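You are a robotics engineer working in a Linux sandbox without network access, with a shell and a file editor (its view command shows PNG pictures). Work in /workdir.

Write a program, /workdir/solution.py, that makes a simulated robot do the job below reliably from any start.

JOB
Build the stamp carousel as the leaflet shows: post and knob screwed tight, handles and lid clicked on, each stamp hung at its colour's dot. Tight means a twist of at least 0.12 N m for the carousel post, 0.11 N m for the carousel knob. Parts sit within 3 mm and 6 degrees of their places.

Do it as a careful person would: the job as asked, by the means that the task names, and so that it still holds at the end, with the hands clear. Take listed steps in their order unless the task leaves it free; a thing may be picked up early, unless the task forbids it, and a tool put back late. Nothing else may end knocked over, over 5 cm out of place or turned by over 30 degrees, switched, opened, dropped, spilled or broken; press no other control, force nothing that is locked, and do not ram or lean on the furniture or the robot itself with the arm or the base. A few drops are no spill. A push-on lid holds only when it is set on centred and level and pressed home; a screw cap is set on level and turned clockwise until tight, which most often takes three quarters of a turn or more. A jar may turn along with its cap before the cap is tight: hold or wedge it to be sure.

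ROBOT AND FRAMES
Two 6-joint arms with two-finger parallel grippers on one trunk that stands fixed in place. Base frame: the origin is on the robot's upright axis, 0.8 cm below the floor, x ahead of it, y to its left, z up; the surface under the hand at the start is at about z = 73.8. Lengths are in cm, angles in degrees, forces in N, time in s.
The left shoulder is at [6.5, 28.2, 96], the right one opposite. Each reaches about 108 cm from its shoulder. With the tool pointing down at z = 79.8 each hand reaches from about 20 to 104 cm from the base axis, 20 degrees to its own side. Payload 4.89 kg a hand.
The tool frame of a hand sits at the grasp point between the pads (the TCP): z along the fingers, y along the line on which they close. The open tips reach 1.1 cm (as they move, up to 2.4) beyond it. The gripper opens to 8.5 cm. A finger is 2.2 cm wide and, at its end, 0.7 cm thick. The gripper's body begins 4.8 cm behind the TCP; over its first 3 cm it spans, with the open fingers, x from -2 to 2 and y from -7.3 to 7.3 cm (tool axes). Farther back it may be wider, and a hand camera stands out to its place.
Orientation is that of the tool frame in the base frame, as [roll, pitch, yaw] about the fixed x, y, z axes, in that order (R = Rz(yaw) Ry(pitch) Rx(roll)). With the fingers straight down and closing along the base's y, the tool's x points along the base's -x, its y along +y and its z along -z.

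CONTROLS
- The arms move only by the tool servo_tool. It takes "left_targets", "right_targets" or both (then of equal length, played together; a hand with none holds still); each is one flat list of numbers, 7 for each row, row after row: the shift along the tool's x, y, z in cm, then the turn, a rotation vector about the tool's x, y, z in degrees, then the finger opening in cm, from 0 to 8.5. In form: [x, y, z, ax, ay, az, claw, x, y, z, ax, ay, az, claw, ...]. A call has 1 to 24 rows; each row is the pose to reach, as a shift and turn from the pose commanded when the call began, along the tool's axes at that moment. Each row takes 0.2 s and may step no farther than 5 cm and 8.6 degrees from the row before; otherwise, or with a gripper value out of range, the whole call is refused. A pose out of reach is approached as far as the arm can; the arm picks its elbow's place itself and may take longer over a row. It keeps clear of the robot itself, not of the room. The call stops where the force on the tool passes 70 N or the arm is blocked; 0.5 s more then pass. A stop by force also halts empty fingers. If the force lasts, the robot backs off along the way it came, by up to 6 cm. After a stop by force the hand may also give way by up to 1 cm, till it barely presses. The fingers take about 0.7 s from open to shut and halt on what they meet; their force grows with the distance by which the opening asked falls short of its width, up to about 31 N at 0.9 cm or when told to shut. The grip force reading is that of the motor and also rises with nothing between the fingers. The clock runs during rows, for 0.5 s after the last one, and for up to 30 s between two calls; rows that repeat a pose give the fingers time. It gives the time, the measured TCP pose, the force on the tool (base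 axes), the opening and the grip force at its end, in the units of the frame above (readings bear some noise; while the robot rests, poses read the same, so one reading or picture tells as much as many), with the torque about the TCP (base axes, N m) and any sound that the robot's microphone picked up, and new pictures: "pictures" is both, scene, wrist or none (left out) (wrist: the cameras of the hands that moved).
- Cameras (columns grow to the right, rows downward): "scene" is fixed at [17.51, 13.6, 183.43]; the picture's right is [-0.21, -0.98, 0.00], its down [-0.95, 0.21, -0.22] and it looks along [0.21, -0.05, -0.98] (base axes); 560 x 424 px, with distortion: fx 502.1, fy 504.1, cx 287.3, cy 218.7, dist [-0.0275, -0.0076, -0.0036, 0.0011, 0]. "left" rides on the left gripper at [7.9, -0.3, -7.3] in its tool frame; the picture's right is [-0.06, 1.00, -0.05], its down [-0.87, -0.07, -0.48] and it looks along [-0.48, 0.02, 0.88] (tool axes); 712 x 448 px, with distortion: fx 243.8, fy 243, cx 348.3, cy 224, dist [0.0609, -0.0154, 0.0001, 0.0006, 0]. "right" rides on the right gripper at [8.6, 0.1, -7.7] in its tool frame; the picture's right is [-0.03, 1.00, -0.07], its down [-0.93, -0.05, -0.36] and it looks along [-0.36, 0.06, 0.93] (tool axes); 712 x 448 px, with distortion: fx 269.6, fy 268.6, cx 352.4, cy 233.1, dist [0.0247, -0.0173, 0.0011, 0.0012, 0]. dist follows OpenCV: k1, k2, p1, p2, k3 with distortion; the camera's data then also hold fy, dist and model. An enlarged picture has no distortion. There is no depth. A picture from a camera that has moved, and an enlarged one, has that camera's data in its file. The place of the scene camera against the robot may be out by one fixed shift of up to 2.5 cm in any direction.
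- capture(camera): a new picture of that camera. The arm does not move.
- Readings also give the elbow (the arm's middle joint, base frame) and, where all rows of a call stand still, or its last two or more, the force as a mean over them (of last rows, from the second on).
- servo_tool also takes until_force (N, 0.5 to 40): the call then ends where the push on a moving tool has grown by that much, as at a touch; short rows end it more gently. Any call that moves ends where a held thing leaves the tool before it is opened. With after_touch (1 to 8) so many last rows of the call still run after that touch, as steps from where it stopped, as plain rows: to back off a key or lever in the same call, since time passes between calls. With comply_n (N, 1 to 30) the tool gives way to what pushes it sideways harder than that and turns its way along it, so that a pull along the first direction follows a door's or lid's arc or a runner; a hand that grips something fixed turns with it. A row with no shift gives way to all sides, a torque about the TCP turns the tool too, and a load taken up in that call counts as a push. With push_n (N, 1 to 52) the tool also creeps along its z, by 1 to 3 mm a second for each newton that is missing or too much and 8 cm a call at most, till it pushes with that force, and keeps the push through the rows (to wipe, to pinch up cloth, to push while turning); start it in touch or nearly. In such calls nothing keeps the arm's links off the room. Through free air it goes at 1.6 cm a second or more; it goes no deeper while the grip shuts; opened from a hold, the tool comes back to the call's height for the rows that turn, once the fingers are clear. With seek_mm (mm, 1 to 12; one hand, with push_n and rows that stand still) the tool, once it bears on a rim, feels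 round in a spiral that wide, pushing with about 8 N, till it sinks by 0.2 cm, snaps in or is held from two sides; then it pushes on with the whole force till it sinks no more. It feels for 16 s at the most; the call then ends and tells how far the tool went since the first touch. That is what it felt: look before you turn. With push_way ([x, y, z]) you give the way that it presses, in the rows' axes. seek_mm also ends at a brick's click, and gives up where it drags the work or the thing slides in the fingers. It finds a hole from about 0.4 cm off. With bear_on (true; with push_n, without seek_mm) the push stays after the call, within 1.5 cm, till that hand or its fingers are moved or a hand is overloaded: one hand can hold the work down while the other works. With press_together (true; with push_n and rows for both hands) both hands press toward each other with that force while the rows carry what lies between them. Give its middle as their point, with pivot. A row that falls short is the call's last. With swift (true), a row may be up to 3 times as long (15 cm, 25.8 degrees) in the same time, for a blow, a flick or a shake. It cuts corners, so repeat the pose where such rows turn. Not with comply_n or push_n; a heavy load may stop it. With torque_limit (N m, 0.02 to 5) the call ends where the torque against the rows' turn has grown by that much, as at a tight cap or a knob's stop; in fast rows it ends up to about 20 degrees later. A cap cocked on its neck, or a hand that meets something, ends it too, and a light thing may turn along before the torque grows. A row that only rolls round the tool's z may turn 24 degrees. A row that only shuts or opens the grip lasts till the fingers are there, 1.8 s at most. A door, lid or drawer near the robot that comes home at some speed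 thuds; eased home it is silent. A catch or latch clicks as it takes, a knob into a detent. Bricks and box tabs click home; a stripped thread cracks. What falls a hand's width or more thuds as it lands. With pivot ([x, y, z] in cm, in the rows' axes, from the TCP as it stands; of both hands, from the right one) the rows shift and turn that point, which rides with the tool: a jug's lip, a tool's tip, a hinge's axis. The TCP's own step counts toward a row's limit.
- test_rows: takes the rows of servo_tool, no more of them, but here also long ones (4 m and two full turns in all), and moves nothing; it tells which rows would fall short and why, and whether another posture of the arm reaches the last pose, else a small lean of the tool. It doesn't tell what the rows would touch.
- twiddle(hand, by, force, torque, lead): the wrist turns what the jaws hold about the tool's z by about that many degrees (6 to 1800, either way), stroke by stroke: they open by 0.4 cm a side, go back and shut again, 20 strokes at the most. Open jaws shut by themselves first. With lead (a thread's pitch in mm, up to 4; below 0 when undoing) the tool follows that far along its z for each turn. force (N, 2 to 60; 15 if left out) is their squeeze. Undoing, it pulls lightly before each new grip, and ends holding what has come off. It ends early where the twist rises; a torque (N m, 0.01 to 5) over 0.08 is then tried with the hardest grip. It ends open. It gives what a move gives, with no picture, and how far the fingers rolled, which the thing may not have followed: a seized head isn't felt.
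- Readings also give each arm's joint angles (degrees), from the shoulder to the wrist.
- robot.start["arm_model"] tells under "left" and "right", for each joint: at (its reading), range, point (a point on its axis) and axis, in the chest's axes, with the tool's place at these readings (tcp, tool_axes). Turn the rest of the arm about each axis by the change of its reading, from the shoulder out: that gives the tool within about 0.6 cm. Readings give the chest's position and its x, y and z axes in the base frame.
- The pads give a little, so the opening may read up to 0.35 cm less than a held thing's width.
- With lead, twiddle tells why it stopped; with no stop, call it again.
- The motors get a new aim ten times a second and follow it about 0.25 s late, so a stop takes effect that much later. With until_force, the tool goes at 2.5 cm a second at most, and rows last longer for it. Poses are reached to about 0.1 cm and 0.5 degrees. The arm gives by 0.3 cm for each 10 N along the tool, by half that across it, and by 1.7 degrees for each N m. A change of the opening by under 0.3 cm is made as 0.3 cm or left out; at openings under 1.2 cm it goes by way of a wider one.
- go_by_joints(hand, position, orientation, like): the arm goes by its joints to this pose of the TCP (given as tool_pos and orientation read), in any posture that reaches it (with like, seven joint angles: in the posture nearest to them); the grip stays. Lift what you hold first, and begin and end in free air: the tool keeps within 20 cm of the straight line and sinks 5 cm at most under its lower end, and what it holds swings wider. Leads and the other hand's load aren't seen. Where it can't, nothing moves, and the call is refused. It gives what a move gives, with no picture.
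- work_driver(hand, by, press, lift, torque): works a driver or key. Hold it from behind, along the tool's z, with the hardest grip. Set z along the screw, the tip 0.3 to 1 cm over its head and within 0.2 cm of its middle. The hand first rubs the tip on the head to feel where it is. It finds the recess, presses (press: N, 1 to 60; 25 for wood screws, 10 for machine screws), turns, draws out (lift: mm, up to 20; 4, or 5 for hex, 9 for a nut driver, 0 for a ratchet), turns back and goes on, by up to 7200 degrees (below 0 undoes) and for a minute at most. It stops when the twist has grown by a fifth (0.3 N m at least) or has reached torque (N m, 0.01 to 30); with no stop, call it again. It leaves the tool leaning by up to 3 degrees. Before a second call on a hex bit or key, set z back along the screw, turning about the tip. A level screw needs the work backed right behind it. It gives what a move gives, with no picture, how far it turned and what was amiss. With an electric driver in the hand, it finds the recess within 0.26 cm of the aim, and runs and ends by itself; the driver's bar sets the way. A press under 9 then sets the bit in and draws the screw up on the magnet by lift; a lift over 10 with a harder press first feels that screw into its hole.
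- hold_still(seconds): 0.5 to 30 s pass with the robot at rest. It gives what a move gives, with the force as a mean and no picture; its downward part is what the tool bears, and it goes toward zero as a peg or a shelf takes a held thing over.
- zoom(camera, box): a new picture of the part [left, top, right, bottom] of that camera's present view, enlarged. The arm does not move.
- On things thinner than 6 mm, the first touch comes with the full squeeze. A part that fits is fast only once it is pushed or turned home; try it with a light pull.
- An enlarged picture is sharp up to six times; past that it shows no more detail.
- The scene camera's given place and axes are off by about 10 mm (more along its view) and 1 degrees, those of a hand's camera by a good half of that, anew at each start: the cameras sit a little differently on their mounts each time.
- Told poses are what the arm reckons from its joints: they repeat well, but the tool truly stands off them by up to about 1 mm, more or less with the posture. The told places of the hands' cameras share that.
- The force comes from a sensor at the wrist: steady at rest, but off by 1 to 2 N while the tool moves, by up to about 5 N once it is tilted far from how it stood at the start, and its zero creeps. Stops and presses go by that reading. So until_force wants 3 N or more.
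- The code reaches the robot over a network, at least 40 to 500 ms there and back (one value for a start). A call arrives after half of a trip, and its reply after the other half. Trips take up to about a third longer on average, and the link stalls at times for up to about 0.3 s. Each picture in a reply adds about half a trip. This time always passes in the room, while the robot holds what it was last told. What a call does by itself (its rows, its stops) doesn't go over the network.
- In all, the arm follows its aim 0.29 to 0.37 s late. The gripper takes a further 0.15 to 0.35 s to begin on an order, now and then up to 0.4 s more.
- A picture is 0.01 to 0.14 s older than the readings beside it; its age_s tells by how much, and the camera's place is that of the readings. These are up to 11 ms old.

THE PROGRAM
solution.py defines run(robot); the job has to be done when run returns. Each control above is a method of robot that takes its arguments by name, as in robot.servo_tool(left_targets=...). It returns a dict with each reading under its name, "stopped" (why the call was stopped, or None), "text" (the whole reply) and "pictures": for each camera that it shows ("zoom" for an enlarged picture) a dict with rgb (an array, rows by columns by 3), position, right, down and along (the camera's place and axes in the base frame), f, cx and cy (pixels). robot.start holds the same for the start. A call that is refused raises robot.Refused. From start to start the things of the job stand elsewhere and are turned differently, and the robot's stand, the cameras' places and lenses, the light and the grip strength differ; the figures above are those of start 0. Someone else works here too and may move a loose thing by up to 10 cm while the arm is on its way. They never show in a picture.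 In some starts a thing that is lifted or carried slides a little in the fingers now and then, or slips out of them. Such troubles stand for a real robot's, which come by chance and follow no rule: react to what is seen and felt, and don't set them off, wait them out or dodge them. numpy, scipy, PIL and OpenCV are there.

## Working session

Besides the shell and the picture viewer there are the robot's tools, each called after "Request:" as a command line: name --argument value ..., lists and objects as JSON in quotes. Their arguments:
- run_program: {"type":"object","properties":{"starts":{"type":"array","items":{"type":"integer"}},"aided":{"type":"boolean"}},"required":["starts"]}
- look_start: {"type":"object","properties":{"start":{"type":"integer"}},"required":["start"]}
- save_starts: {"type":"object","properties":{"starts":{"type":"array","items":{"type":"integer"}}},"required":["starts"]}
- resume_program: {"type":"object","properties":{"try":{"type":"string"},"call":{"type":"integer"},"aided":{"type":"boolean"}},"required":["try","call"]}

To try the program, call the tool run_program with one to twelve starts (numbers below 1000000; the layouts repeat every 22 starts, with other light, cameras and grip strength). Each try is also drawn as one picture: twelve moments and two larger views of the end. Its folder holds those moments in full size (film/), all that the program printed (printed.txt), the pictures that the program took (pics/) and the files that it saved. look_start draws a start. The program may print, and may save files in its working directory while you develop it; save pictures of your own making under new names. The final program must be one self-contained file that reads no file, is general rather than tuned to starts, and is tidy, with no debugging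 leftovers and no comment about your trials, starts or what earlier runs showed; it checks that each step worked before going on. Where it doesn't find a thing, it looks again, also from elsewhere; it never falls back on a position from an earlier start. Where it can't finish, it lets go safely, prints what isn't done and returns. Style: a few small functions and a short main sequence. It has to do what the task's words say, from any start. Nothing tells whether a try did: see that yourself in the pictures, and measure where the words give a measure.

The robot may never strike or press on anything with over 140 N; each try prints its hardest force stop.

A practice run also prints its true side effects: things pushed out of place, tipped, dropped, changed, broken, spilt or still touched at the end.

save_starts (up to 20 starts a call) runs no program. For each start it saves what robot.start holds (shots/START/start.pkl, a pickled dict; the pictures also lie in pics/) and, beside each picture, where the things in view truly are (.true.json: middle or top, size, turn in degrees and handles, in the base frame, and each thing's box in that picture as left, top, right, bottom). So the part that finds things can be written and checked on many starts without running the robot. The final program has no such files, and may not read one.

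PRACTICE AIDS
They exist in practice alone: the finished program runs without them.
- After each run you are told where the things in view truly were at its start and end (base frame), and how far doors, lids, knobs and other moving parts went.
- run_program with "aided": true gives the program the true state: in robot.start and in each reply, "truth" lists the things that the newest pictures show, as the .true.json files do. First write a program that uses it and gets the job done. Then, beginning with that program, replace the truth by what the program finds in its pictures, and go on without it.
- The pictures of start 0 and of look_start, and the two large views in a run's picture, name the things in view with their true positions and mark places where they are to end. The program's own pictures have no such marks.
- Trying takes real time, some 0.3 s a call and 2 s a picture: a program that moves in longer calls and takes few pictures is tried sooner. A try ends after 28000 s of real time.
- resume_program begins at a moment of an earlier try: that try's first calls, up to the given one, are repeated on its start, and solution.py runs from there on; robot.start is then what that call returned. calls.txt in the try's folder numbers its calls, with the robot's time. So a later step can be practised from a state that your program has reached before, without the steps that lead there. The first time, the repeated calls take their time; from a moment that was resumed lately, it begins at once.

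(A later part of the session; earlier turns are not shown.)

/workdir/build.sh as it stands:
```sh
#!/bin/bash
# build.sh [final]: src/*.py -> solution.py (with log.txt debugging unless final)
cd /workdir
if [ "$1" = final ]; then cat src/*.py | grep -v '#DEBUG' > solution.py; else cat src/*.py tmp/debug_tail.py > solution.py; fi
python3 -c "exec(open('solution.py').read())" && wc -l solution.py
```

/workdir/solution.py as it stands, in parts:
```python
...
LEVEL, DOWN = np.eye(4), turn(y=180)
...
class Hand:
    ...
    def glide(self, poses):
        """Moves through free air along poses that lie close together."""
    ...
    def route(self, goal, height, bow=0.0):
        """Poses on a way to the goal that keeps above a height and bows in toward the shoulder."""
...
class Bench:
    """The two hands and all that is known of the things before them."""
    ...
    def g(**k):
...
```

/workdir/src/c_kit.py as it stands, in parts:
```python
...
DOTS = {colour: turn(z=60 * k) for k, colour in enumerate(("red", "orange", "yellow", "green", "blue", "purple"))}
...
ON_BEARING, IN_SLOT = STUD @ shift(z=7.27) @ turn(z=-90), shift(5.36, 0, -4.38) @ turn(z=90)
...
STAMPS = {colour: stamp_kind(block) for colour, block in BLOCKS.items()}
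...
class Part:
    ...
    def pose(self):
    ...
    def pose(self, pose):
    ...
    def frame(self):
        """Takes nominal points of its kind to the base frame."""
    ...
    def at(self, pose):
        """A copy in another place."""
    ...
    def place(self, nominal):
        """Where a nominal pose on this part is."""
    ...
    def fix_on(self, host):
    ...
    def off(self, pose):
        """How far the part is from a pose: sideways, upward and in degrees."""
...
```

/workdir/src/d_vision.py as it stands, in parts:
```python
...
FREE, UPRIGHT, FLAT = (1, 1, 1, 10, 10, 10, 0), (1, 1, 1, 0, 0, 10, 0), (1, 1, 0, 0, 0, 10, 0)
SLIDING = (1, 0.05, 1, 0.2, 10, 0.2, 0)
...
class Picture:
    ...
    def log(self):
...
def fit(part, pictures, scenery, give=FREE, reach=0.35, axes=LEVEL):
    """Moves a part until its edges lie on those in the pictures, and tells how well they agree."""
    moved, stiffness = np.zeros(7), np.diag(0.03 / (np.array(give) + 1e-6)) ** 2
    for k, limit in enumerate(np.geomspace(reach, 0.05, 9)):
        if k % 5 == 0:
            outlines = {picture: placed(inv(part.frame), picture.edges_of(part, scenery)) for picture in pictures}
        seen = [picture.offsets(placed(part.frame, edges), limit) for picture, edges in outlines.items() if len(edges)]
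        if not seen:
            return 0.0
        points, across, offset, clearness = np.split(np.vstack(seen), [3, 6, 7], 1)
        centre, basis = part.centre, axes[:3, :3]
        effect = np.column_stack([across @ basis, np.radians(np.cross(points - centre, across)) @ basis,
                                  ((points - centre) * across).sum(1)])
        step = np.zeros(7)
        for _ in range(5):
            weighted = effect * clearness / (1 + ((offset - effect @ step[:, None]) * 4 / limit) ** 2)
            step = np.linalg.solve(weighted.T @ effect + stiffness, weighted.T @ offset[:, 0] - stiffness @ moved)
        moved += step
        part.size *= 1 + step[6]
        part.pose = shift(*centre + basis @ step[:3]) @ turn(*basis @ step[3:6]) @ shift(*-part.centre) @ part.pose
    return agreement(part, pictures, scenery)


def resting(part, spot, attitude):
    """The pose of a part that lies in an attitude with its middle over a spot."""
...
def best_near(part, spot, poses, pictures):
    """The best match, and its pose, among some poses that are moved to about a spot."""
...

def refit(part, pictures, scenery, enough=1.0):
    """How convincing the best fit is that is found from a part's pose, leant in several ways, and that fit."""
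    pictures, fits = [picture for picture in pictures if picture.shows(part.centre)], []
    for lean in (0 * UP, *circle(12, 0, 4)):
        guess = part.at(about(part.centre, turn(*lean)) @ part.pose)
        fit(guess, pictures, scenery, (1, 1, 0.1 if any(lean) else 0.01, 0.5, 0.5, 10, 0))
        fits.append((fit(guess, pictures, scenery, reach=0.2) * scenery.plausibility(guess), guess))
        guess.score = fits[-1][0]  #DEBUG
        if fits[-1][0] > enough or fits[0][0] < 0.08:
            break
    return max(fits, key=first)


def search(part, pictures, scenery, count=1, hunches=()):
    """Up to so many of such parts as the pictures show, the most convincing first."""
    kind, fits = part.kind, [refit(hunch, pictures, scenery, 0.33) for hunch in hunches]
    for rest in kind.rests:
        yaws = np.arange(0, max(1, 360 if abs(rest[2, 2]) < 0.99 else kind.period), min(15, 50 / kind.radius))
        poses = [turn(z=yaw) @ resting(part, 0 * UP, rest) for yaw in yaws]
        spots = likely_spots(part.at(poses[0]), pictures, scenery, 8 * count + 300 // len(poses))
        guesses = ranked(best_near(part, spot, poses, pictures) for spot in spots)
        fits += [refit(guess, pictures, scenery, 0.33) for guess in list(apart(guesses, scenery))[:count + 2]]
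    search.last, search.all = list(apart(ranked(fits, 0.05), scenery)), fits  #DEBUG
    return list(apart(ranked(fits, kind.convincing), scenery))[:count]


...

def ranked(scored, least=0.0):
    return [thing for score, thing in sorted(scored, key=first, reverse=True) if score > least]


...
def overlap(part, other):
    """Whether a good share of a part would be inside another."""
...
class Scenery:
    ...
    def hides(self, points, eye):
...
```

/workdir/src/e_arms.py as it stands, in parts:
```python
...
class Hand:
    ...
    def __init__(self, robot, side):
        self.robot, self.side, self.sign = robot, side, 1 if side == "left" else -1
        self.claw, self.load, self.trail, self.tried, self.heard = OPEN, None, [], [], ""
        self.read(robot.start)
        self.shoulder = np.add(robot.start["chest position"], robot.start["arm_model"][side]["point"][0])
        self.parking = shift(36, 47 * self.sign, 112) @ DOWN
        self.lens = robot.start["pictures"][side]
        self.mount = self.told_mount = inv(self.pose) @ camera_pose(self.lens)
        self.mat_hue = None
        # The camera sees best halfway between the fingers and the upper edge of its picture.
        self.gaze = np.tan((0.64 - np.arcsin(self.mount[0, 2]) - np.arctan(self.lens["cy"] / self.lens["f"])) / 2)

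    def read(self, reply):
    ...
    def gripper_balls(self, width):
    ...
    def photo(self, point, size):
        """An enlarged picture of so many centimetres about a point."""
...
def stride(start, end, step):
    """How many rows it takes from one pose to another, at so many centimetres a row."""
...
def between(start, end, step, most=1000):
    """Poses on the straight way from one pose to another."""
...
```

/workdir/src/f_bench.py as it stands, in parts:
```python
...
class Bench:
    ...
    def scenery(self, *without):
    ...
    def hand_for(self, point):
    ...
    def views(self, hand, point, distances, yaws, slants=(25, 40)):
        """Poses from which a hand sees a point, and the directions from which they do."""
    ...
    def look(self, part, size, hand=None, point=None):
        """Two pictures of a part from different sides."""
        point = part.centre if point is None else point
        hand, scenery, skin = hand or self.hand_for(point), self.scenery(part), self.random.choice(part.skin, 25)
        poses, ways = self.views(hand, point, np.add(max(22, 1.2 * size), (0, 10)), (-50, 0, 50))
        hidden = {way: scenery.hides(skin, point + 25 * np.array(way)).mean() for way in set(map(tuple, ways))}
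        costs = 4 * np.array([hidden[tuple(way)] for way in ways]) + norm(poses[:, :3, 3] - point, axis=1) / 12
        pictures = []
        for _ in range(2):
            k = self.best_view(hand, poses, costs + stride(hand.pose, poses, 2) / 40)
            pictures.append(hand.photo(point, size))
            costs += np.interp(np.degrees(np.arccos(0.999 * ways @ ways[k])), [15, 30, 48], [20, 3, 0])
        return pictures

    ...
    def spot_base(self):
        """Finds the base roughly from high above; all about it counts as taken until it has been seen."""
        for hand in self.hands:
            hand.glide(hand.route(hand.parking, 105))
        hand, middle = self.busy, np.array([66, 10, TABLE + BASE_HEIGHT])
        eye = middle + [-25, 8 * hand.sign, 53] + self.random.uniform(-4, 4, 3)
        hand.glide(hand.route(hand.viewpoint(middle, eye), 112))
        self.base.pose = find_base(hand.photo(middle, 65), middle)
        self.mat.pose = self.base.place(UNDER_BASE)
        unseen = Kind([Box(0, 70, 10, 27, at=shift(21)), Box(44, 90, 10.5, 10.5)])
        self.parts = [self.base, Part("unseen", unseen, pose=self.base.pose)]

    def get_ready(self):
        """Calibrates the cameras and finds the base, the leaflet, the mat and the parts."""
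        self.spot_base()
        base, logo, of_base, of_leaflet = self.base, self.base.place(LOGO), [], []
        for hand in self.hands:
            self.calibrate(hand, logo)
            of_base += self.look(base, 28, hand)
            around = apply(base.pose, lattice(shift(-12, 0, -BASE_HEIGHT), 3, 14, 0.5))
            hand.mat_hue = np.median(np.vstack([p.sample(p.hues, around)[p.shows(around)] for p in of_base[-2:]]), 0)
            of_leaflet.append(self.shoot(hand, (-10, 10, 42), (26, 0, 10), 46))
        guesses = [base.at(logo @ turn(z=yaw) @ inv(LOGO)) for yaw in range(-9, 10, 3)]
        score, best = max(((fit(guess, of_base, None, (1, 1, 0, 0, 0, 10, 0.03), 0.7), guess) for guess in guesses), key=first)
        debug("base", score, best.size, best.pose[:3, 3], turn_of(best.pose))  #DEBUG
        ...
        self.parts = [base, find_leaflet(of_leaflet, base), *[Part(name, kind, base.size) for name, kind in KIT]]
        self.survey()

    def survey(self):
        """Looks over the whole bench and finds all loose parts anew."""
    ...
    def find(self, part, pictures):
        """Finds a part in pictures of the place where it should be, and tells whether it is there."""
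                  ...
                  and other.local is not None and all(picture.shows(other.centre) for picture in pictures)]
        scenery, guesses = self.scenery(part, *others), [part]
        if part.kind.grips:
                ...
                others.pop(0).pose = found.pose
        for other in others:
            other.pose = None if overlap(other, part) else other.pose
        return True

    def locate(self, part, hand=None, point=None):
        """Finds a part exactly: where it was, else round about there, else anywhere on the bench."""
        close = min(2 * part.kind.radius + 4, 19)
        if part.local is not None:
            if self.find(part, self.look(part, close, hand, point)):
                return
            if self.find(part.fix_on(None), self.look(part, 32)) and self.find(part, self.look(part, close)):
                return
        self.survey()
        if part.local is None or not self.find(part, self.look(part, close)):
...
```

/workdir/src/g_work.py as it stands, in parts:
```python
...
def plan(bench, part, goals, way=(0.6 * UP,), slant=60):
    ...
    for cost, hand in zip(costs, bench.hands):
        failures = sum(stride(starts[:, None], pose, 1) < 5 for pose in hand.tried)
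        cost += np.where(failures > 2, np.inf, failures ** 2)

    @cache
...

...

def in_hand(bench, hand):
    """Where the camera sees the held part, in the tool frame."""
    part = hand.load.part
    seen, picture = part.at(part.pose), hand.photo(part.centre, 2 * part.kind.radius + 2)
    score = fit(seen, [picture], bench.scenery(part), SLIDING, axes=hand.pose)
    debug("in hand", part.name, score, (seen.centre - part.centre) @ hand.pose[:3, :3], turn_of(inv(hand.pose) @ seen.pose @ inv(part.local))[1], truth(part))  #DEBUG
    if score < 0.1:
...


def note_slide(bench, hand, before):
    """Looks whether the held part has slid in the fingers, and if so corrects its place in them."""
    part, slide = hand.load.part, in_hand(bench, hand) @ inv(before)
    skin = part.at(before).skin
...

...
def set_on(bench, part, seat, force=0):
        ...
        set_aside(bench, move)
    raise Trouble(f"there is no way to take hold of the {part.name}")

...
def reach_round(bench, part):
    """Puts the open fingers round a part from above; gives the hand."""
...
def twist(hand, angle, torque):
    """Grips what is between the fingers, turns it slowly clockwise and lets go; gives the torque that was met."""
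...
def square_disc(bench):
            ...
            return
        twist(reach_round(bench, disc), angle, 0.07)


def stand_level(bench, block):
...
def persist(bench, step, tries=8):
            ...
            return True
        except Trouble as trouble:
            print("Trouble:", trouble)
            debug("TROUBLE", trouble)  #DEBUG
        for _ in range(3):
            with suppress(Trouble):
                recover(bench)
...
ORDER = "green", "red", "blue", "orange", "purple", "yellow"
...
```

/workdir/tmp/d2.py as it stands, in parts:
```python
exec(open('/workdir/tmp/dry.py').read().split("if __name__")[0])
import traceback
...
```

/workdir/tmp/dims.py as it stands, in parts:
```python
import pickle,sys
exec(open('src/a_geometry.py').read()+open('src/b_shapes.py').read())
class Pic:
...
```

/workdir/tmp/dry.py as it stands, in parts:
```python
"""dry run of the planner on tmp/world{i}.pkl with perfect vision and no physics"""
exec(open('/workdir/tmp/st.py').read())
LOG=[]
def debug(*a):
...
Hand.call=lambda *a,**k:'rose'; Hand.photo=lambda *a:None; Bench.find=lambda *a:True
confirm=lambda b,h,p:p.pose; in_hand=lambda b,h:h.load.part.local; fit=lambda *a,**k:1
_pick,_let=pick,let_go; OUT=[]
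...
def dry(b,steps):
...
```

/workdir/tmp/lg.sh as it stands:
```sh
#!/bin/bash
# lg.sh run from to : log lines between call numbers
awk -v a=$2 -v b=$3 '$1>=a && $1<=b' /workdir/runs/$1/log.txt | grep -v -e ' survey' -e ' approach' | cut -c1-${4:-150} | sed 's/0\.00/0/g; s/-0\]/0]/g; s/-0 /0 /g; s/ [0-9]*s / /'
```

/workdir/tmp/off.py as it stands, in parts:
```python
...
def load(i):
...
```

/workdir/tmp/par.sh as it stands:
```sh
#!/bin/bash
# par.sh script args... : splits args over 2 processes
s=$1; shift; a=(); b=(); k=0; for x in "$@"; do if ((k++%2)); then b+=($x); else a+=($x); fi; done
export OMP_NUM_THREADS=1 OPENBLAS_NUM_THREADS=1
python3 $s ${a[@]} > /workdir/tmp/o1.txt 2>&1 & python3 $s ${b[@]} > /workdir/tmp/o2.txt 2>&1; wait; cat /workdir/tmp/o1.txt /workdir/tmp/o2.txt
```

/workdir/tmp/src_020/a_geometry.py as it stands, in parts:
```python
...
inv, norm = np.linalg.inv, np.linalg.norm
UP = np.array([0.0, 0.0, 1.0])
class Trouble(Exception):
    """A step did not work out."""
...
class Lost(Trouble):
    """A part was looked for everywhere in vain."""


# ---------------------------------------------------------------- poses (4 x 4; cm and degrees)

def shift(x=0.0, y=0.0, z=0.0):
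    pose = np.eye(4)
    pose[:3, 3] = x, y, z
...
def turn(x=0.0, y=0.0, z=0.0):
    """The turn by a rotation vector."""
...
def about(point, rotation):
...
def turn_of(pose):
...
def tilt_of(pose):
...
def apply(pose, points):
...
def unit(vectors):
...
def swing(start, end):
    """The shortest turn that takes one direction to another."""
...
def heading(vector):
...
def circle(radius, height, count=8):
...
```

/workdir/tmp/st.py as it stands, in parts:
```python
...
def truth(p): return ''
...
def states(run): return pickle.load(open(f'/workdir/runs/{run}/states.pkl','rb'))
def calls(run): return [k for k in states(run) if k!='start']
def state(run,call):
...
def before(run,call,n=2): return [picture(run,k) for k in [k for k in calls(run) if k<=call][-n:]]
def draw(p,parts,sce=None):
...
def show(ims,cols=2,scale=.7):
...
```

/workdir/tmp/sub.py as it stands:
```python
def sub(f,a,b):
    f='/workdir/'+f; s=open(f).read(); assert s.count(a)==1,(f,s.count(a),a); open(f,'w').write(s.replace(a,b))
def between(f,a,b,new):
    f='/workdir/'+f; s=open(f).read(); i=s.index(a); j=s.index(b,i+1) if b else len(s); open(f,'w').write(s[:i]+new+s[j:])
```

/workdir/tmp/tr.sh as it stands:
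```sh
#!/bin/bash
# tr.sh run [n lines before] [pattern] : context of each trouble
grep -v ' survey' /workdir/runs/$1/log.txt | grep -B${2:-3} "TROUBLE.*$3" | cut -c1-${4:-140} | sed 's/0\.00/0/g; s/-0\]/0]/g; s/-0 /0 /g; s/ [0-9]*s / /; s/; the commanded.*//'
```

```bash
cd /workdir && PYTHONPATH=tmp python3 - <<'E'
from sub import *
V,A,B,W,K='src/d_vision.py','src/e_arms.py','src/f_bench.py','src/g_work.py','src/c_kit.py'
sub(A,"shift(36, 47 * self.sign, 112)","shift(34, 45 * self.sign, 112)")
sub(B,"eye = middle + [-25, 8 * hand.sign, 53] + self.random.uniform(-4, 4, 3)","eye = middle + [-30, 8 * hand.sign, 51] + self.random.uniform(-3, 3, 3)")
sub(V,'''def refit(part, pictures''','''def yaws_of(kind, attitude):
    """The turns about the upright that make a part look different when it lies in an attitude."""
    period = 360 if abs(attitude[2, 2]) < 0.99 else max(1, kind.period)
    return [turn(z=yaw) for yaw in np.arange(0, period, min(15, 50 / kind.radius))]


def nudged(part, pictures):
    """The best match for a part that has been turned, or has sunk or shifted a little."""
    poses = [shift(z=rise) @ yaw @ shift(*-part.centre) @ part.pose
             for yaw in yaws_of(part.kind, part.pose) for rise in (-0.6, -0.3, 0, 0.3)]
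    return best_near(part, part.centre, poses, pictures)[1]


def levelled(part, pictures, scenery):
    """How convincing the fit is that is found with a part stood level, and that fit."""
    level = part.at(about(part.centre, swing(part.pose[:3, 2], UP)) @ part.pose)
    return fit(level, pictures, scenery, UPRIGHT, 0.2), level


def refit(part, pictures''')
sub(V,'''        yaws = np.arange(0, max(1, 360 if abs(rest[2, 2]) < 0.99 else kind.period), min(15, 50 / kind.radius))
        poses = [turn(z=yaw) @ resting(part, 0 * UP, rest) for yaw in yaws]
''','''        poses = yaws_of(kind, rest) @ resting(part, 0 * UP, rest)
''')
between(B,"        scenery, guesses = self.scenery(part, *others), [part]","        for other in others:\n            other.pose = None",'''        scenery = self.scenery(part, *others)
        seen = search(part, pictures, scenery, 1 + len(others)) if part.kind.grips else []
        seen.sort(key=lambda found: part.off(found.pose)[0])
        guesses = [part, nudged(part, pictures), *seen[:1]]
        score, best = max((refit(guess, pictures, scenery) for guess in guesses), key=first)
        debug("find", part.name, score, best.centre, tilt_of(best.pose), "moved", part.off(best.pose), truth(best))  #DEBUG
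        level_score, level = max((levelled(guess, pictures, scenery) for guess in (best, guesses[1])), key=first)
        if level_score > score * np.interp(tilt_of(best.pose), [2, 4, 9, 15, 30], [0, 0.85, 0.95, 1, 1.2]):
            if tilt_of(best.pose) > 3: debug("levelled", level_score, level.centre, truth(level))  #DEBUG
            score, best = max(score, level_score), level
        elif not part.kind.period:
            best.pose = best.pose @ turn(z=heading(best.pose[2]))
        if score < part.kind.convincing:
            return False
        part.pose = best.pose
        for found in seen:
            if others and not overlap(found, part):
                others.sort(key=lambda other: other.off(found.pose)[0])
                others.pop(0).pose = found.pose
''')
between(B,"        if part.local is not None:\n            if self.find(part, self.look(part, close, hand","        self.survey()\n        if part.local is None",'''        if part.local is not None:
            if self.find(part, self.look(part, close, hand, point)):
                return
            if self.find(part, self.look(part, 32)) and self.find(part, self.look(part, close)):
                return
''')
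sub(W,'''    for _ in range(5):
        bench.locate(part)
        if is_seated''','''    for _ in range(5):
        bench.locate(part.fix_on(None))
        if is_seated''')
sub(W,'''        twist(reach_round(bench, disc), angle, 0.07)
''','''        twist(reach_round(bench, disc), angle, 0.07)
        disc.pose = disc.pose @ turn(z=-angle)
''')
between(W,"    seen, picture = part.at(part.pose), hand.photo(part.centre, 2 * part.kind.radius + 2)",'    debug("in hand"','''    picture, scenery = hand.photo(part.centre, 2 * part.kind.radius + 2), bench.scenery(part)
    down = -unit(UP - hand.pose[2, 1] * hand.pose[:3, 1])
    guesses = {depth: part.at(shift(*depth * down) @ part.pose) for depth in depths}
    score, seen = max(((fit(guess, [picture], scenery, SLIDING, axes=hand.pose) * (0.9 if depth else 1), guess)
                       for depth, guess in guesses.items()), key=first)
''')
sub(W,'''def in_hand(bench, hand):
    """Where the camera sees the held part, in the tool frame."""''','''def in_hand(bench, hand, depths=(0,)):
    """Where the camera sees the held part, which may have sunk by about any of the depths, in the tool frame."""''')
sub(W,"in_hand(bench, hand) @ inv(before)","in_hand(bench, hand, (0, 0.4, 0.8)) @ inv(before)")
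sub('tmp/dry.py',"in_hand=lambda b,h:","in_hand=lambda b,h,d=0:")
E
cat > tmp/t1.py <<'E'
exec(open('tmp/st.py').read())
for run,call,name in (('020_start9',338,'knob'),('020_start12',267,'knob'),('020_start25',305,'disc'),('020_start25',285,'disc'),('020_start25',275,'disc')):
    b=state(run,call); t=time.time(); print(b.find(b[name].fix_on(None),before(run,call)),b[name].centre,tilt_of(b[name].pose),turn_of(inv(b.base.place(ON_BEARING))@b[name].pose)[2],[t[1:] for t in b.truth if name in t[0]],'%.1fs'%(time.time()-t))
E
python3 tmp/t1.py
```

```text
find knob 0.64 [81.18  4.41 85.85] 0.31 moved (np.float64(0.017366090144540002), np.float64(0.6418815028907119), np.float64(0.08572643789030528)) 
True [81.18  4.41 85.85] 0.0 121.2907328986978 [([81.2, 4.4, 85.9], 0, 3.0)] 1.9s
find knob 0.60 [78.42  8.26 85.53] 0.42 moved (np.float64(0.04282930132948889), np.float64(0.6163357638720157), np.float64(0.8824398274844992)) 
True [78.42  8.26 85.54] 0.0 108.8429362364222 [([78.4, 8.2, 85.6], 0, -132.0)] 1.4s
find disc 0.56 [86.78 14.8  82.87] 0.28 moved (np.float64(0.04232836797377042), np.float64(-0.004670160717779481), np.float64(14.6392385724762)) 
True [86.78 14.8  82.87] 1.2074182697257333e-06 11.468957410129935 [([86.8, 14.9, 82.9], 0, -84.0)] 6.2s
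find disc 0.54 [86.75 14.8  82.87] 0.33 moved (np.float64(0.020252102491441548), np.float64(0.011897017214394623), np.float64(8.096698162544572)) 
True [86.76 14.79 82.86] 0.0 -0.3213719655094759 [([86.8, 14.9, 82.9], 0, -96.0)] 5.7s
find disc 0.57 [86.74 14.78 82.87] 0.33 moved (np.float64(0.05243093458907131), np.float64(-0.01828643653608708), np.float64(11.047523198344093)) 
True [86.75 14.78 82.88] 0.0 -8.251194340461957 [([86.8, 14.9, 82.9], 0, -104.0)] 5.4s
```

```bash
cd /workdir && tmp/lg.sh 020_start9 1130 1200 | grep -v -e "in hand" -e grip | cut -c1-130; grep "seated? orange" runs/020_start9/log.txt | head -20 | tail -8; for r in 4 7 12; do awk '/DONE lid/{f=1} f&&/seated|yaw/{printf "%s %s %s %s | ", $4,$5,$6,$7}' runs/020_start$r/log.txt; echo; done
```

```text
1133 find disc 0.54 [81.11 4.44 82.63] 0.29 moved [0.24 -0.05 0.31] ERR[0.01 0.04 0.03] t0
1133 disc yaw -0.17
1133 DONE last look at the disc
1137 find green 0.51 [81.44 9.87 80.75] 0.48 moved [0.04 0 0.81] ERR[-0.07 0.08 0.08] t0
1137 seated? green 0.05 -0.06 0.61
1137 DONE last look at the green stamp
1141 find red 0.51 [80.82 -1.06 80.74] 0.30 moved [0.06 0.04 1.13] ERR[0.02 0.03 0.07] t0
1141 seated? red 0.06 -0.08 0.20
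1141 DONE last look at the red stamp
1145 find blue 0.51 [76.45 7.37 80.73] 0.31 moved [0.09 0.02 1.69] ERR[-0.06 -0.02 0.06] t0
1145 seated? blue 0.12 -0.07 1.65
1145 DONE last look at the blue stamp
1149 find orange 0.62 [85.75 1.31 80.74] 0.32 moved [0.07 0.02 15.72] ERR[-0.05 0.03 0.07] t0
1149 seated? orange 0.15 -0.05 17.91
1149 plan orange left 3.72 25 2.25 1.10 [[-19, 72, 85, -15, 1, 3.0], [-17, 72, 85, -14, -4, -16.0]]
1153 find disc 0.50 [81.13 4.41 82.62] 0.28 moved [0.04 0.01 0.28] ERR[0.03 0.01 0.02] t0
1155 confirm orange hidden
1157 confirm orange hidden
1160 slide 0.07 [-0.10 -0.01 0.09] [-0.04 -0.16 0.03]
1161 confirm disc hidden
1163 touch orange [0.04 -0.01 0.13] [0.01 -0.14 0.28]
1169 find orange 0.61 [85.68 1.44 80.70] 0.28 moved [0.04 -0.05 5.83] ERR[-0.03 0.03 0.03] t0
1169 seated? orange 0.06 -0.09 5.42
1169 TROUBLE the orange does not sit as it should
1174 find orange 0.59 [85.70 1.42 80.72] 0.78 moved [0.03 -0.02 7.89] ERR[0.01 -0.01 0.05] t0
1174 seated? orange 0.06 -0.08 13.27
1174 plan orange left 3.95 28 2.25 1.10 [[-16, 72, 85, -13, -8, -30.0], [-17, 72, 85, -14, -4, -16.0]]
1178 find disc 0.63 [81.14 4.41 82.59] 0.51 moved [0.05 0.04 0.53] ERR[0.04 0.01 -0.01] t0
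1180 confirm orange hidden
1184 confirm orange hidden
1187 slide 0.04 [0.02 -0.01 -0.04] [0.02 -0.65 -0.04]
1188 confirm disc hidden
1191 touch orange [0.07 -0.04 0.21] [0.05 -0.22 0.48]
1197 find orange 0.60 [85.68 1.41 80.75] 0.63 moved [0.05 -0.20 3.54] ERR[0.09 0.03 0.08] t0
1197 seated? orange 0.04 -0.02 3.18
1197 DONE last look at the orange stamp
747 2566s seated? orange 27.49 -4.39 1.14
777 2654s seated? orange 27.51 -4.38 0.94
807 2743s seated? orange 27.50 -4.40 2.14
835 2831s seated? orange 0.07 -0.03 2.20
1149 3853s seated? orange 0.15 -0.05 17.91
1169 3911s seated? orange 0.06 -0.09 5.42
1174 3928s seated? orange 0.06 -0.08 13.27
1197 3993s seated? orange 0.04 -0.02 3.18
yaw -3.05   | yaw -0.22   | green 0.05 0.03 2.32 | red 0.07 0.01 0.70 | blue 0.06 0.02 2.38 | orange 0.08 0.02 1.41 | purple 0.06 0.03 0.30 | yellow 0.03 0.06 4.08 | 
yaw -1.55   | green 0.02 -0.05 1.19 | red 0.08 -0.08 1.16 | blue 0.07 -0.07 1.06 | orange 0.01 -0.11 0.47 | purple 0.01 -0.08 2.18 | yellow 0.06 -0.05 1.27 | 
yaw -0.84   | green 0.03 0.01 1.32 | red 0.10 -0.03 1.51 | blue 0.08 -0.02 1.49 | orange 0.10 -0.03 4.38 | purple 0.08 -0.00 0.56 | yellow 0.08 -0.02 0.38 | 
```

```bash
cd /workdir && cat > tmp/hung.py <<'E'
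exec(open('tmp/st.py').read())
for run in sys.argv[1:]:
    print(run); S=states(run); disc=None; H={c:[] for c in DOTS}; D=[]
    for k in calls(run):
        T=S[k]['truth']; disc=next((t for t in T if 'disc' in t[0]),disc)
        if disc and disc[1][2]>80 and (not D or D[-1][1]!=disc[3]): D.append((k,disc[3]))
        for t in T:
            c=t[0].split()[0]
            if c in DOTS and disc and any(p[0]==c and p[4]=='disc' for p in S[k]['parts']):
                v=(round((t[3]-disc[3]-heading(DOTS[c][:,0]))%180-90),round(norm(np.subtract(t[1],disc[1])[:2]),1),t[2])
                if not H[c] or abs(H[c][-1][1]-v[0])>1: H[c].append((k,*v))
    print('  disc',*['%d:%d'%d for d in D][:40])
    for c in ORDER: print('  ',c,*['%d:%d(r%.1f t%d)'%h for h in H[c]][:14])
E
python3 tmp/hung.py 020_start{4,7,9,12}
```

```text
020_start4
  disc 178:-96 283:-98 699:-99 774:-98 865:-95
   green 387:3(r5.2 t0)
   red 480:0(r5.5 t0)
   blue 551:-1(r5.4 t0)
   orange 627:-1(r5.5 t0)
   purple 705:0(r5.4 t0)
   yellow 778:1(r5.3 t0)
020_start7
  disc 184:-83 253:-85 282:-83 358:-84
   green 447:1(r5.3 t0)
   red 526:-1(r5.3 t0)
   blue 608:1(r5.4 t0)
   orange 752:-1(r5.4 t0)
   purple 820:-1(r5.4 t0)
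   yellow 909:1(r5.4 t0)
020_start9
  disc 203:-93 231:-94 336:-100 366:-93 529:-92 647:-93 1167:-94
   green 468:0(r5.4 t0)
   red 533:0(r5.4 t0)
   blue 651:1(r5.5 t0)
   orange 837:1(r5.6 t0) 1199:-3(r5.4 t0)
   purple 921:0(r5.5 t0)
   yellow 1015:-1(r5.5 t0)
020_start12
  disc 185:-91 196:-90 265:-95 297:-91 459:-90 530:-91 875:-92
   green 400:-1(r5.3 t0)
   red 463:-2(r5.3 t0)
   blue 536:2(r5.3 t0)
   orange 776:0(r5.4 t0)
   purple 879:0(r5.4 t0)
   yellow 997:0(r5.3 t0)
```

```bash
cd /workdir && cat > tmp/t1.py <<'E'
exec(open('tmp/st.py').read())
ims=[]
for run,call,name in (('020_start9',1149,'orange'),('020_start12',None,'orange'),('020_start4',None,'yellow')):
    if call is None: call=[int(l.split()[0]) for l in open(f'runs/{run}/log.txt') if 'seated? '+name in l][-1]
    b=state(run,call); P=before(run,call); b.find(b[name],P); ims+=[draw(p,[b[name]],b.scenery(b[name])) for p in P]
show(ims,3,.6)
E
python3 tmp/t1.py | cut -c1-60
```

```text
find orange 0.62 [85.77  1.29 80.75] 0.40 moved (np.float64(
find orange 0.71 [82.87  5.44 80.57] 0.19 moved (np.float64(
find yellow 0.56 [58.82 15.13 81.82] 0.67 moved (np.float64(
```

View /workdir/tmp/m.png

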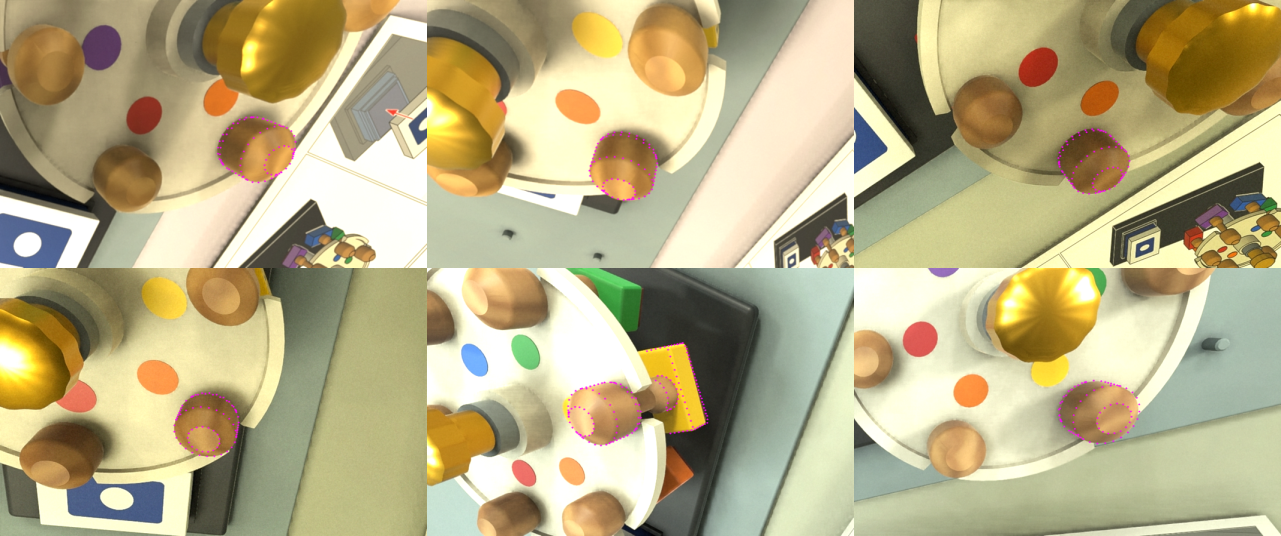

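```bash
cd /workdir && PYTHONPATH=tmp python3 - <<'E'
from sub import *
V,A,B,W,K='src/d_vision.py','src/e_arms.py','src/f_bench.py','src/g_work.py','src/c_kit.py'
sub(B,"level_score, level = max((levelled(guess, pictures, scenery) for guess in (best, guesses[1])), key=first)",
"level_score, level = likeliest(levelled(guess, pictures, scenery) for guess in (*guesses[:2], best))")
sub(V,'''def ranked(scored''','''def likeliest(scored):
    """The first of some scored things, unless another one scores clearly higher."""
    expected, *others = scored
    return max([expected, *[other for other in others if other[0] > 1.1 * expected[0]]], key=first)


def ranked(scored''')
between(W,"    guesses = {depth: part.at",'    debug("in hand"','''    guesses = [part.at(shift(*depth * down) @ part.pose) for depth in depths]
    score, seen = likeliest((fit(guess, [picture], scenery, SLIDING, axes=hand.pose), guess) for guess in guesses)
''')
between(B,"        hand, scenery, skin = hand or","        pictures = []\n        for _ in range(2)",'''        hand, scenery, skin = hand or self.hand_for(point), self.scenery(part), self.random.choice(part.skin, 40)
        poses, ways = self.views(hand, point, np.add(max(22, 1.2 * size), (0, 10)), (-50, 0, 50), (25, 40, 56))
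        hidden = {way: scenery.hides(skin, point + 25 * np.array(way)).mean() for way in set(map(tuple, ways))}
        costs = np.array([(20 if part.kind in STAMPS.values() else 5) * hidden[tuple(way)] for way in ways])
        costs += norm(poses[:, :3, 3] - point, axis=1) / 12 + 1.5 * (ways[:, 2] < 0.7)
''')
sub(W,'''    raise Trouble(f"there is no way to take hold of the {part.name}")''','''    bench.left.tried, bench.right.tried = [], []
    raise Trouble(f"there is no way to take hold of the {part.name}")''')
sub(W,'''        except Trouble as trouble:
            print("Trouble:", trouble)
            debug("TROUBLE", trouble)  #DEBUG
        for _ in range(3):
            with suppress(Trouble):''','''        except MISHAPS as trouble:
            print("Trouble:", trouble)
            debug("TROUBLE", trouble, "" if isinstance(trouble, Trouble) else _tb.format_exc())  #DEBUG
        for _ in range(3):
            with suppress(*MISHAPS):''')
sub('src/a_geometry.py','''    """A part was looked for everywhere in vain."""

''','''    """A part was looked for everywhere in vain."""


# Besides the above, a picture that shows next to nothing can leave a computation without data.
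MISHAPS = Trouble, ValueError, LookupError, cv2.error

''')
E
./build.sh; tmp/par.sh tmp/dry.py 0 1 2 3 4 5 6 7 8 9 10 11
```

```text
1667 solution.py
Traceback (most recent call last):
  File "/workdir/tmp/dry.py", line 43, in <module>
    t=time.time(); OUT.clear(); ROWS[0]=0; dry(make(i),list(STEPS)[1:]); print(i,*OUT,'%ds rows %d'%(time.time()-t,ROWS[0]),flush=True)
                                           ~~~^^^^^^^^^^^^^^^^^^^^^^^^^
  File "/workdir/tmp/dry.py", line 39, in dry
    b.start_afresh(); STEPS[name](b)
                      ~~~~~~~~~~~^^^
  File "<string>", line 1568, in hang_stamp
  File "<string>", line 1479, in put_on
  File "<string>", line 1389, in set_on
  File "<string>", line 1362, in plan_seating
  File "<string>", line 1181, in plan
  File "<string>", line 1181, in <genexpr>
  File "<string>", line 889, in stride
  File "<string>", line 57, in turn_of
  File "scipy/spatial/transform/_rotation.pyx", line 1128, in scipy.spatial.transform._rotation.Rotation.from_matrix
ValueError: Expected `matrix` to have shape (3, 3) or (N, 3, 3), got (252, 1, 3, 3)
Traceback (most recent call last):
  File "/workdir/tmp/dry.py", line 43, in <module>
    t=time.time(); OUT.clear(); ROWS[0]=0; dry(make(i),list(STEPS)[1:]); print(i,*OUT,'%ds rows %d'%(time.time()-t,ROWS[0]),flush=True)
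                                           ~~~^^^^^^^^^^^^^^^^^^^^^^^^^
  File "/workdir/tmp/dry.py", line 39, in dry
    b.start_afresh(); STEPS[name](b)
                      ~~~~~~~~~~~^^^
  File "<string>", line 1568, in hang_stamp
  File "<string>", line 1479, in put_on
  File "<string>", line 1389, in set_on
  File "<string>", line 1362, in plan_seating
  File "<string>", line 1181, in plan
  File "<string>", line 1181, in <genexpr>
  File "<string>", line 889, in stride
  File "<string>", line 57, in turn_of
  File "scipy/spatial/transform/_rotation.pyx", line 1128, in scipy.spatial.transform._rotation.Rotation.from_matrix
ValueError: Expected `matrix` to have shape (3, 3) or (N, 3, 3), got (252, 1, 3, 3)
```

```bash
cd /workdir && PYTHONPATH=tmp python3 - <<'E'
from sub import *
W='src/g_work.py'
sub(W,'''        failures = sum(stride(starts[:, None], pose, 1) < 5 for pose in hand.tried)''','''        failures = sum(stride(starts, pose, 1)[:, None] < 5 for pose in hand.tried)''')
E
./build.sh; tmp/par.sh tmp/dry.py 0 1 2 3 4 5 6 7 8 9 10 11
```

```text
1667 solution.py
0 col*L1 posL0 beaL2 disL1 colL1 knoL0 hanR3/ greL2 red*R1 hanR3/ redR2 blu*R1 hanR3/ bluR2 ora*R2 hanR3/ oraR2 hanR6/ purR2 hanR3/ yelR2 padL2 lid*L4 lidL2 16s rows 5954
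2 posL0 beaL1 disL1 colL2 knoL0 gre*R0 hanR0 greL2 hanL0 redL2 hanR3/ bluL2 han*R3 han*R7 hanR0 oraL3 han*R4 hanR3/ purL2 han*R5 hanR3/ yelL2 padL3 lidL2 20s rows 6223
4 posL0 beaL1 disL1 colL1 knoL0 gre*R1 hanR0 greR2 red*R0 hanR3/ redR2 hanR5/ bluR2 hanR5/ oraR2 hanR3/ purR2 han*R5 hanR3/ yelR2 padL2 lidL2 16s rows 5688
6 col*L1 posL0 beaL1 disL0 colL1 knoL0 gre*L3 hanL5/ greL2 hanR4/ redL2 hanR3/ bluR3 hanR5/ oraR2 hanR3/ purL2 hanR3/ yelR2 padL3 lidL4 18s rows 5884
8 posL0 beaL1 disL0 colL2 knoL0 gre*R1 hanR3/ greR2 hanR3/ redR2 han*L8 hanL1 bluR2 ora*R1 han*R2 hanR3/ oraR2 hanR5/ purL2 FAIL yellow stamp: there is no way to take hold of the handle 15s rows 4615
10 posL0 beaL1 disL0 colL1 knoL0 gre*R0 hanR0 greL2 red*R5 hanR0 redR2 han*R5 hanR0 bluL2 han*R0 hanR3/ oraR3 pur*R0 han*R0 hanR3/ purR2 han*R4 hanR3/ yelL5/ padL2 lidL2 17s rows 6056
1 posL0 beaL1 disL0 colL1 knoL0 hanR4/ greL2 red*R0 han*R1 han*R0 han*L1 hanL3/ redR2 han*R0 hanR3/ bluR2 han*R2 hanR3/ oraL2 pur*L0 han*R6 hanR0 purL2 han*R0 hanR3/ yelR3 padL2 lidL1 25s rows 6620
3 posL0 beaL1 disL1 colL2 knoL0 hanR4/ greL2 hanR5/ redR3 hanR5/ bluL2 han*L8 hanL0 oraL3 pur*L0 han*R1 hanR3/ purL1 han*R4 hanR3/ yelL2 padL2 lidL2 19s rows 5961
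5 posL0 beaL1 disL0 colL1 knoL0 hanR0 greL2 hanR5/ redR2 hanR3/ bluR2 hanR3/ oraR2 pur*R0 hanR2/ purR2 hanR3/ yelR3 padL2 lidL1 15s rows 5524
7 posL0 beaL1 disL0 colL1 knoL0 hanR5/ greL2 hanR5/ redR2 hanR5/ bluL2 hanR3/ oraL3 hanL3/ purL2 yel*R0 hanR3/ yelL2 padL2 lidL1 17s rows 5560
9 col*L2 posL0 beaL1 disL0 colL1 knoL0 gre*R0 hanR0 greL2 hanR0 redR2 blu*R0 hanR3/ bluR2 hanR3/ oraR2 han*R6 hanR0 purR2 han*R6 hanR0 yelL2 padL2 lidL2 14s rows 5717
11 kno*L0 posL0 beaL1 disL1 colL1 knoL0 hanR3/ greR2 hanR3/ redR2 hanR4/ bluR2 ora*R1 hanR5/ oraR2 hanR5/ purL2 yel*R2 han*R0 hanR3/ yelR2 padL2 lidL4 16s rows 6011
```

```bash
cd /workdir && cat src/*.py > solution.py && cat >> solution.py <<'E'

debug=print
def run(robot):
    import pickle
    b=Bench(robot); l,r=b.hands; out=[]
    l.glide(l.route(shift(45,10,100)@DOWN,100))
    r.glide(r.route(shift(45,-22,102)@turn(x=55)@turn(z=90)@DOWN,102))
    for yaw in (0,90):
        l.glide(between(l.pose,shift(45,10,100)@turn(z=yaw)@DOWN,2))
        p=r.photo(np.array([45,10,111]),30); out.append((p.rgb,p.pose,p.f,p.middle,l.pose,l.mount))
    pickle.dump(out,open('g.pkl','wb'))
E
tmp/tr.sh 020_start1 9 "met some" | head -12
```

```text
291 find green 0.54 [66.39 -18.72 74.05] 0.91 moved [0.06 0.08 4.00] ERR[-0.01 -0.02 -0.05] t0
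291 seated? handle 14.81 -3.35 83.81
291 seated? handle 17.59 -3.35 84.66
291 plan handle right 4.64 14 2.27 1.10 [[27, 75, 76, 9, -39, 75.0], [10, 38, 80, -45, -2, -2.0]]
295 find handle 0.51 [80.13 -8.07 73.91] 83.65 moved [0.24 0.03 1.67] ERR[0.03 -0.07 -0.09] t84
295 seated? handle 17.37 -3.38 83.65
295 plan handle right 3.27 3 2.27 1.10 [[27, 75, 76, 8, -38, 77.0], [10, 38, 80, -45, -2, -2.0]]
299 find green 0.57 [66.39 -18.75 74.06] 1.54 moved [0.04 -0.02 2.09] ERR[-0.01 -0.05 -0.04] t0
301 confirm handle 0.59 [0 -0.02 0] 0.06
302 TROUBLE the right hand met something
308 find green 0.58 [66.38 -18.73 74.04] 1.30 moved [0.02 0.04 1.43] ERR[-0.02 -0.03 -0.06] t0
308 seated? handle 14.81 -3.37 83.41
```

Request:
run_program --starts '[3]' --aided true

```text
start 3: the program ran to its end; ended at 18 s after 7 calls; force stops 0; side effects: none; picture: runs/025_start3/film.png
truly, at the start (base frame, cm): brass bearing middle [80.3, 28.8, 73.7], turned 51.0 degrees; slotted disc middle [98.0, 45.7, 74.1], turned -74.0 degrees; grey collar middle [94.2, 34.9, 73.6], turned 170.0 degrees; red stamp block middle [76.8, -22.1, 74.4], turned -94.0 degrees; orange stamp block middle [71.0, -0.9, 74.4], turned -90.0 degrees; yellow stamp block middle [69.2, -7.4, 74.4], turned 121.0 degrees; green stamp block middle [69.7, -20.1, 74.4], turned 88.0 degrees; blue stamp block middle [66.0, -15.6, 74.4], turned 170.0 degrees; purple stamp block middle [64.7, 3.3, 74.4], turned -57.0 degrees; small ink pad middle [70.6, 33.3, 74.1], turned 79.0 degrees; carousel post middle [91.7, 26.0, 78.8], turned 128.0 degrees; carousel knob middle [72.4, 8.7, 74.6], turned -85.0 degrees; stamp handle middle [92.7, -6.4, 74.2], turned 92.0 degrees; stamp handle middle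 [105.4, -15.2, 73.6], turned -171.0 degrees; stamp handle middle [95.1, -31.2, 73.6], turned -143.0 degrees; stamp handle middle [86.9, -5.9, 74.2], turned -43.0 degrees
truly, at the end (base frame, cm): brass bearing middle [80.3, 28.8, 73.7], turned 51.0 degrees; slotted disc middle [98.0, 45.7, 74.1], turned -74.0 degrees; grey collar middle [94.2, 34.9, 73.6], turned 170.0 degrees; red stamp block middle [76.8, -22.1, 74.4], turned -94.0 degrees; orange stamp block middle [71.0, -0.9, 74.4], turned -90.0 degrees; yellow stamp block middle [69.2, -7.4, 74.4], turned 121.0 degrees; green stamp block middle [69.7, -20.1, 74.4], turned 88.0 degrees; blue stamp block middle [66.0, -15.6, 74.4], turned 170.0 degrees; purple stamp block middle [64.7, 3.3, 74.4], turned -57.0 degrees; small ink pad middle [70.6, 33.3, 74.1], turned 79.0 degrees; carousel post middle [91.7, 26.0, 78.8], turned 128.0 degrees; carousel knob middle [72.4, 8.7, 74.6], turned -85.0 degrees; stamp handle middle [92.7, -6.4, 74.2], turned 92.0 degrees; stamp handle middle [105.4, -15.2, 73.6], turned -171.0 degrees; stamp handle middle [95.1, -31.2, 73.6], turned -143.0 degrees; stamp handle middle [86.9, -5.9, 74.2], turned -43.0 degrees
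```

```bash
cd /workdir && cat > tmp/t1.py <<'E'
exec(open('tmp/st.py').read())
ims=[]; b=state('020_start1',301); h=b.left
for rgb,P,f,mid,tool,mount in pickle.load(open('runs/025_start3/g.pkl','rb')):
    im=np.ascontiguousarray(np.uint8(255*(rgb[...,::-1]/255.)**.6)); h.mount=mount; M=np.zeros(im.shape[:2],np.uint8)
    for x in h.gripper_balls(8.5):
        c=apply(inv(P)@tool,x[:3]); cv2.circle(M,tuple(np.int32(mid+f*c[:2]/c[2])),int(f*x[3]/c[2]),255,-1)
    cv2.drawContours(im,cv2.findContours(M,cv2.RETR_LIST,1)[0],-1,(255,0,255)); ims.append(im); print(apply(inv(tool),P[:3,3]))
show(ims,2,.9)
E
python3 tmp/t1.py
```

```text
[ -0.37 -42.5   -0.12]
[42.48 -0.07 -0.15]
```

View /workdir/tmp/m.png

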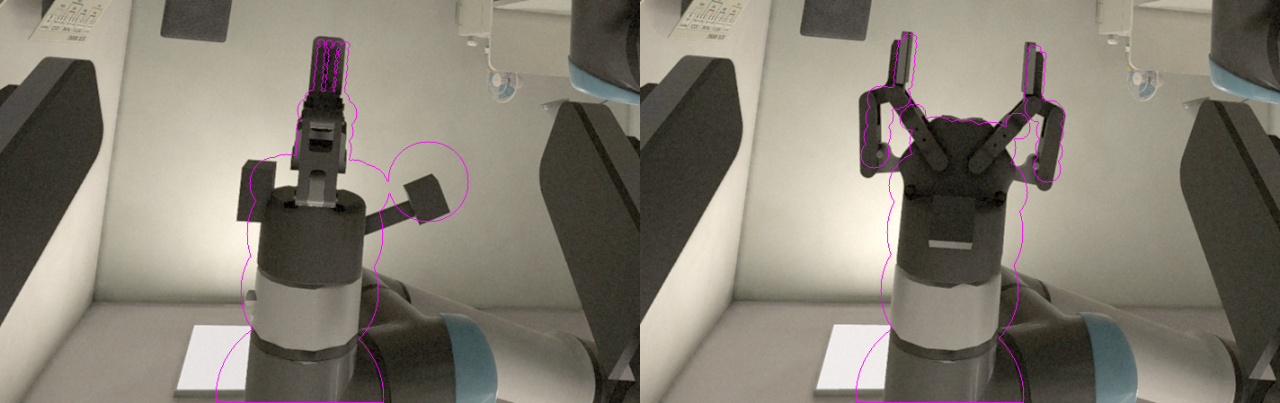

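```bash
cd /workdir && cat src/*.py > solution.py && cat >> solution.py <<'E'

debug=print
def run(robot):
    import pickle
    b=Bench(robot); r,l=b.hands; out=[]
    l.glide(l.route(shift(45,-10,100)@DOWN,100))
    r.glide(r.route(shift(45,22,108)@turn(x=-50)@turn(z=-90)@DOWN,102))
    for yaw in (0,90):
        l.glide(between(l.pose,shift(45,-10,100)@turn(z=yaw)@DOWN,2))
        p=r.photo(np.array([45,-10,111]),30); out.append((p.rgb,p.pose,p.f,p.middle,l.pose,l.mount))
    pickle.dump(out,open('g.pkl','wb'))
E
cat > tmp/grip.py <<'E'
exec(open('tmp/st.py').read())
ims=[]; b=state('020_start1',301); h=b.left
for rgb,P,f,mid,tool,mount in [x for r in sys.argv[1:] for x in pickle.load(open(f'runs/{r}/g.pkl','rb'))]:
    im=np.ascontiguousarray(np.uint8(255*(rgb[...,::-1]/255.)**.5)); h.mount=h.told_mount=mount; M=np.zeros(im.shape[:2],np.uint8)
    e=apply(inv(tool),P[:3,3]); pr=lambda x:(lambda c:tuple(np.int32(mid+f*c[:2]/c[2])))(apply(inv(P)@tool,x))
    for x in h.gripper_balls(8.5):
        c=apply(inv(P)@tool,x[:3]); cv2.circle(M,pr(x[:3]),int(f*x[3]/c[2]),255,-1)
    cv2.drawContours(im,cv2.findContours(M,cv2.RETR_EXTERNAL,1)[0],-1,(255,0,255))
    for u in range(-10,11,2):
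        for z in range(-20,1,2): cv2.circle(im,pr([u,0,z] if abs(e[1])>20 else [-6,u,z]),1+(u==0 or z==-10),(0,255,0),-1)
    ims.append(im); print(e,mount[:3,3],mount[:3,2])
show(ims,2,.9)
E
```

```text
(no output)
```

Request:
run_program --starts '[3]' --aided true

```text
start 3: the program ran to its end; ended at 18 s after 7 calls; force stops 0; side effects: none; picture: runs/026_start3/film.png
truly, at the start (base frame, cm): brass bearing middle [80.3, 28.8, 73.7], turned 51.0 degrees; slotted disc middle [98.0, 45.7, 74.1], turned -74.0 degrees; grey collar middle [94.2, 34.9, 73.6], turned 170.0 degrees; red stamp block middle [76.8, -22.1, 74.4], turned -94.0 degrees; orange stamp block middle [71.0, -0.9, 74.4], turned -90.0 degrees; yellow stamp block middle [69.2, -7.4, 74.4], turned 121.0 degrees; green stamp block middle [69.7, -20.1, 74.4], turned 88.0 degrees; blue stamp block middle [66.0, -15.6, 74.4], turned 170.0 degrees; purple stamp block middle [64.7, 3.3, 74.4], turned -57.0 degrees; small ink pad middle [70.6, 33.3, 74.1], turned 79.0 degrees; carousel post middle [91.7, 26.0, 78.8], turned 128.0 degrees; carousel knob middle [72.4, 8.7, 74.6], turned -85.0 degrees; stamp handle middle [92.7, -6.4, 74.2], turned 92.0 degrees; stamp handle middle [105.4, -15.2, 73.6], turned -171.0 degrees; stamp handle middle [95.1, -31.2, 73.6], turned -143.0 degrees; stamp handle middle [86.9, -5.9, 74.2], turned -43.0 degrees
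truly, at the end (base frame, cm): brass bearing middle [80.3, 28.8, 73.7], turned 51.0 degrees; slotted disc middle [98.0, 45.7, 74.1], turned -74.0 degrees; grey collar middle [94.2, 34.9, 73.6], turned 170.0 degrees; red stamp block middle [76.8, -22.1, 74.4], turned -94.0 degrees; orange stamp block middle [71.0, -0.9, 74.4], turned -90.0 degrees; yellow stamp block middle [69.2, -7.4, 74.4], turned 121.0 degrees; green stamp block middle [69.7, -20.1, 74.4], turned 88.0 degrees; blue stamp block middle [66.0, -15.6, 74.4], turned 170.0 degrees; purple stamp block middle [64.7, 3.3, 74.4], turned -57.0 degrees; small ink pad middle [70.6, 33.3, 74.1], turned 79.0 degrees; carousel post middle [91.7, 26.0, 78.8], turned 128.0 degrees; carousel knob middle [72.4, 8.7, 74.6], turned -85.0 degrees; stamp handle middle [92.7, -6.4, 74.2], turned 92.0 degrees; stamp handle middle [105.4, -15.2, 73.6], turned -171.0 degrees; stamp handle middle [95.1, -31.2, 73.6], turned -143.0 degrees; stamp handle middle [86.9, -5.9, 74.2], turned -43.0 degrees
```

```bash
cd /workdir && python3 tmp/grip.py 026_start3
```

```text
[-0.58 42.82 -6.95] [ 7.57 -0.26 -7.54] [-0.47  0.04  0.88]
[-42.91  -0.27  -7.04] [ 7.57 -0.26 -7.54] [-0.47  0.04  0.88]
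```

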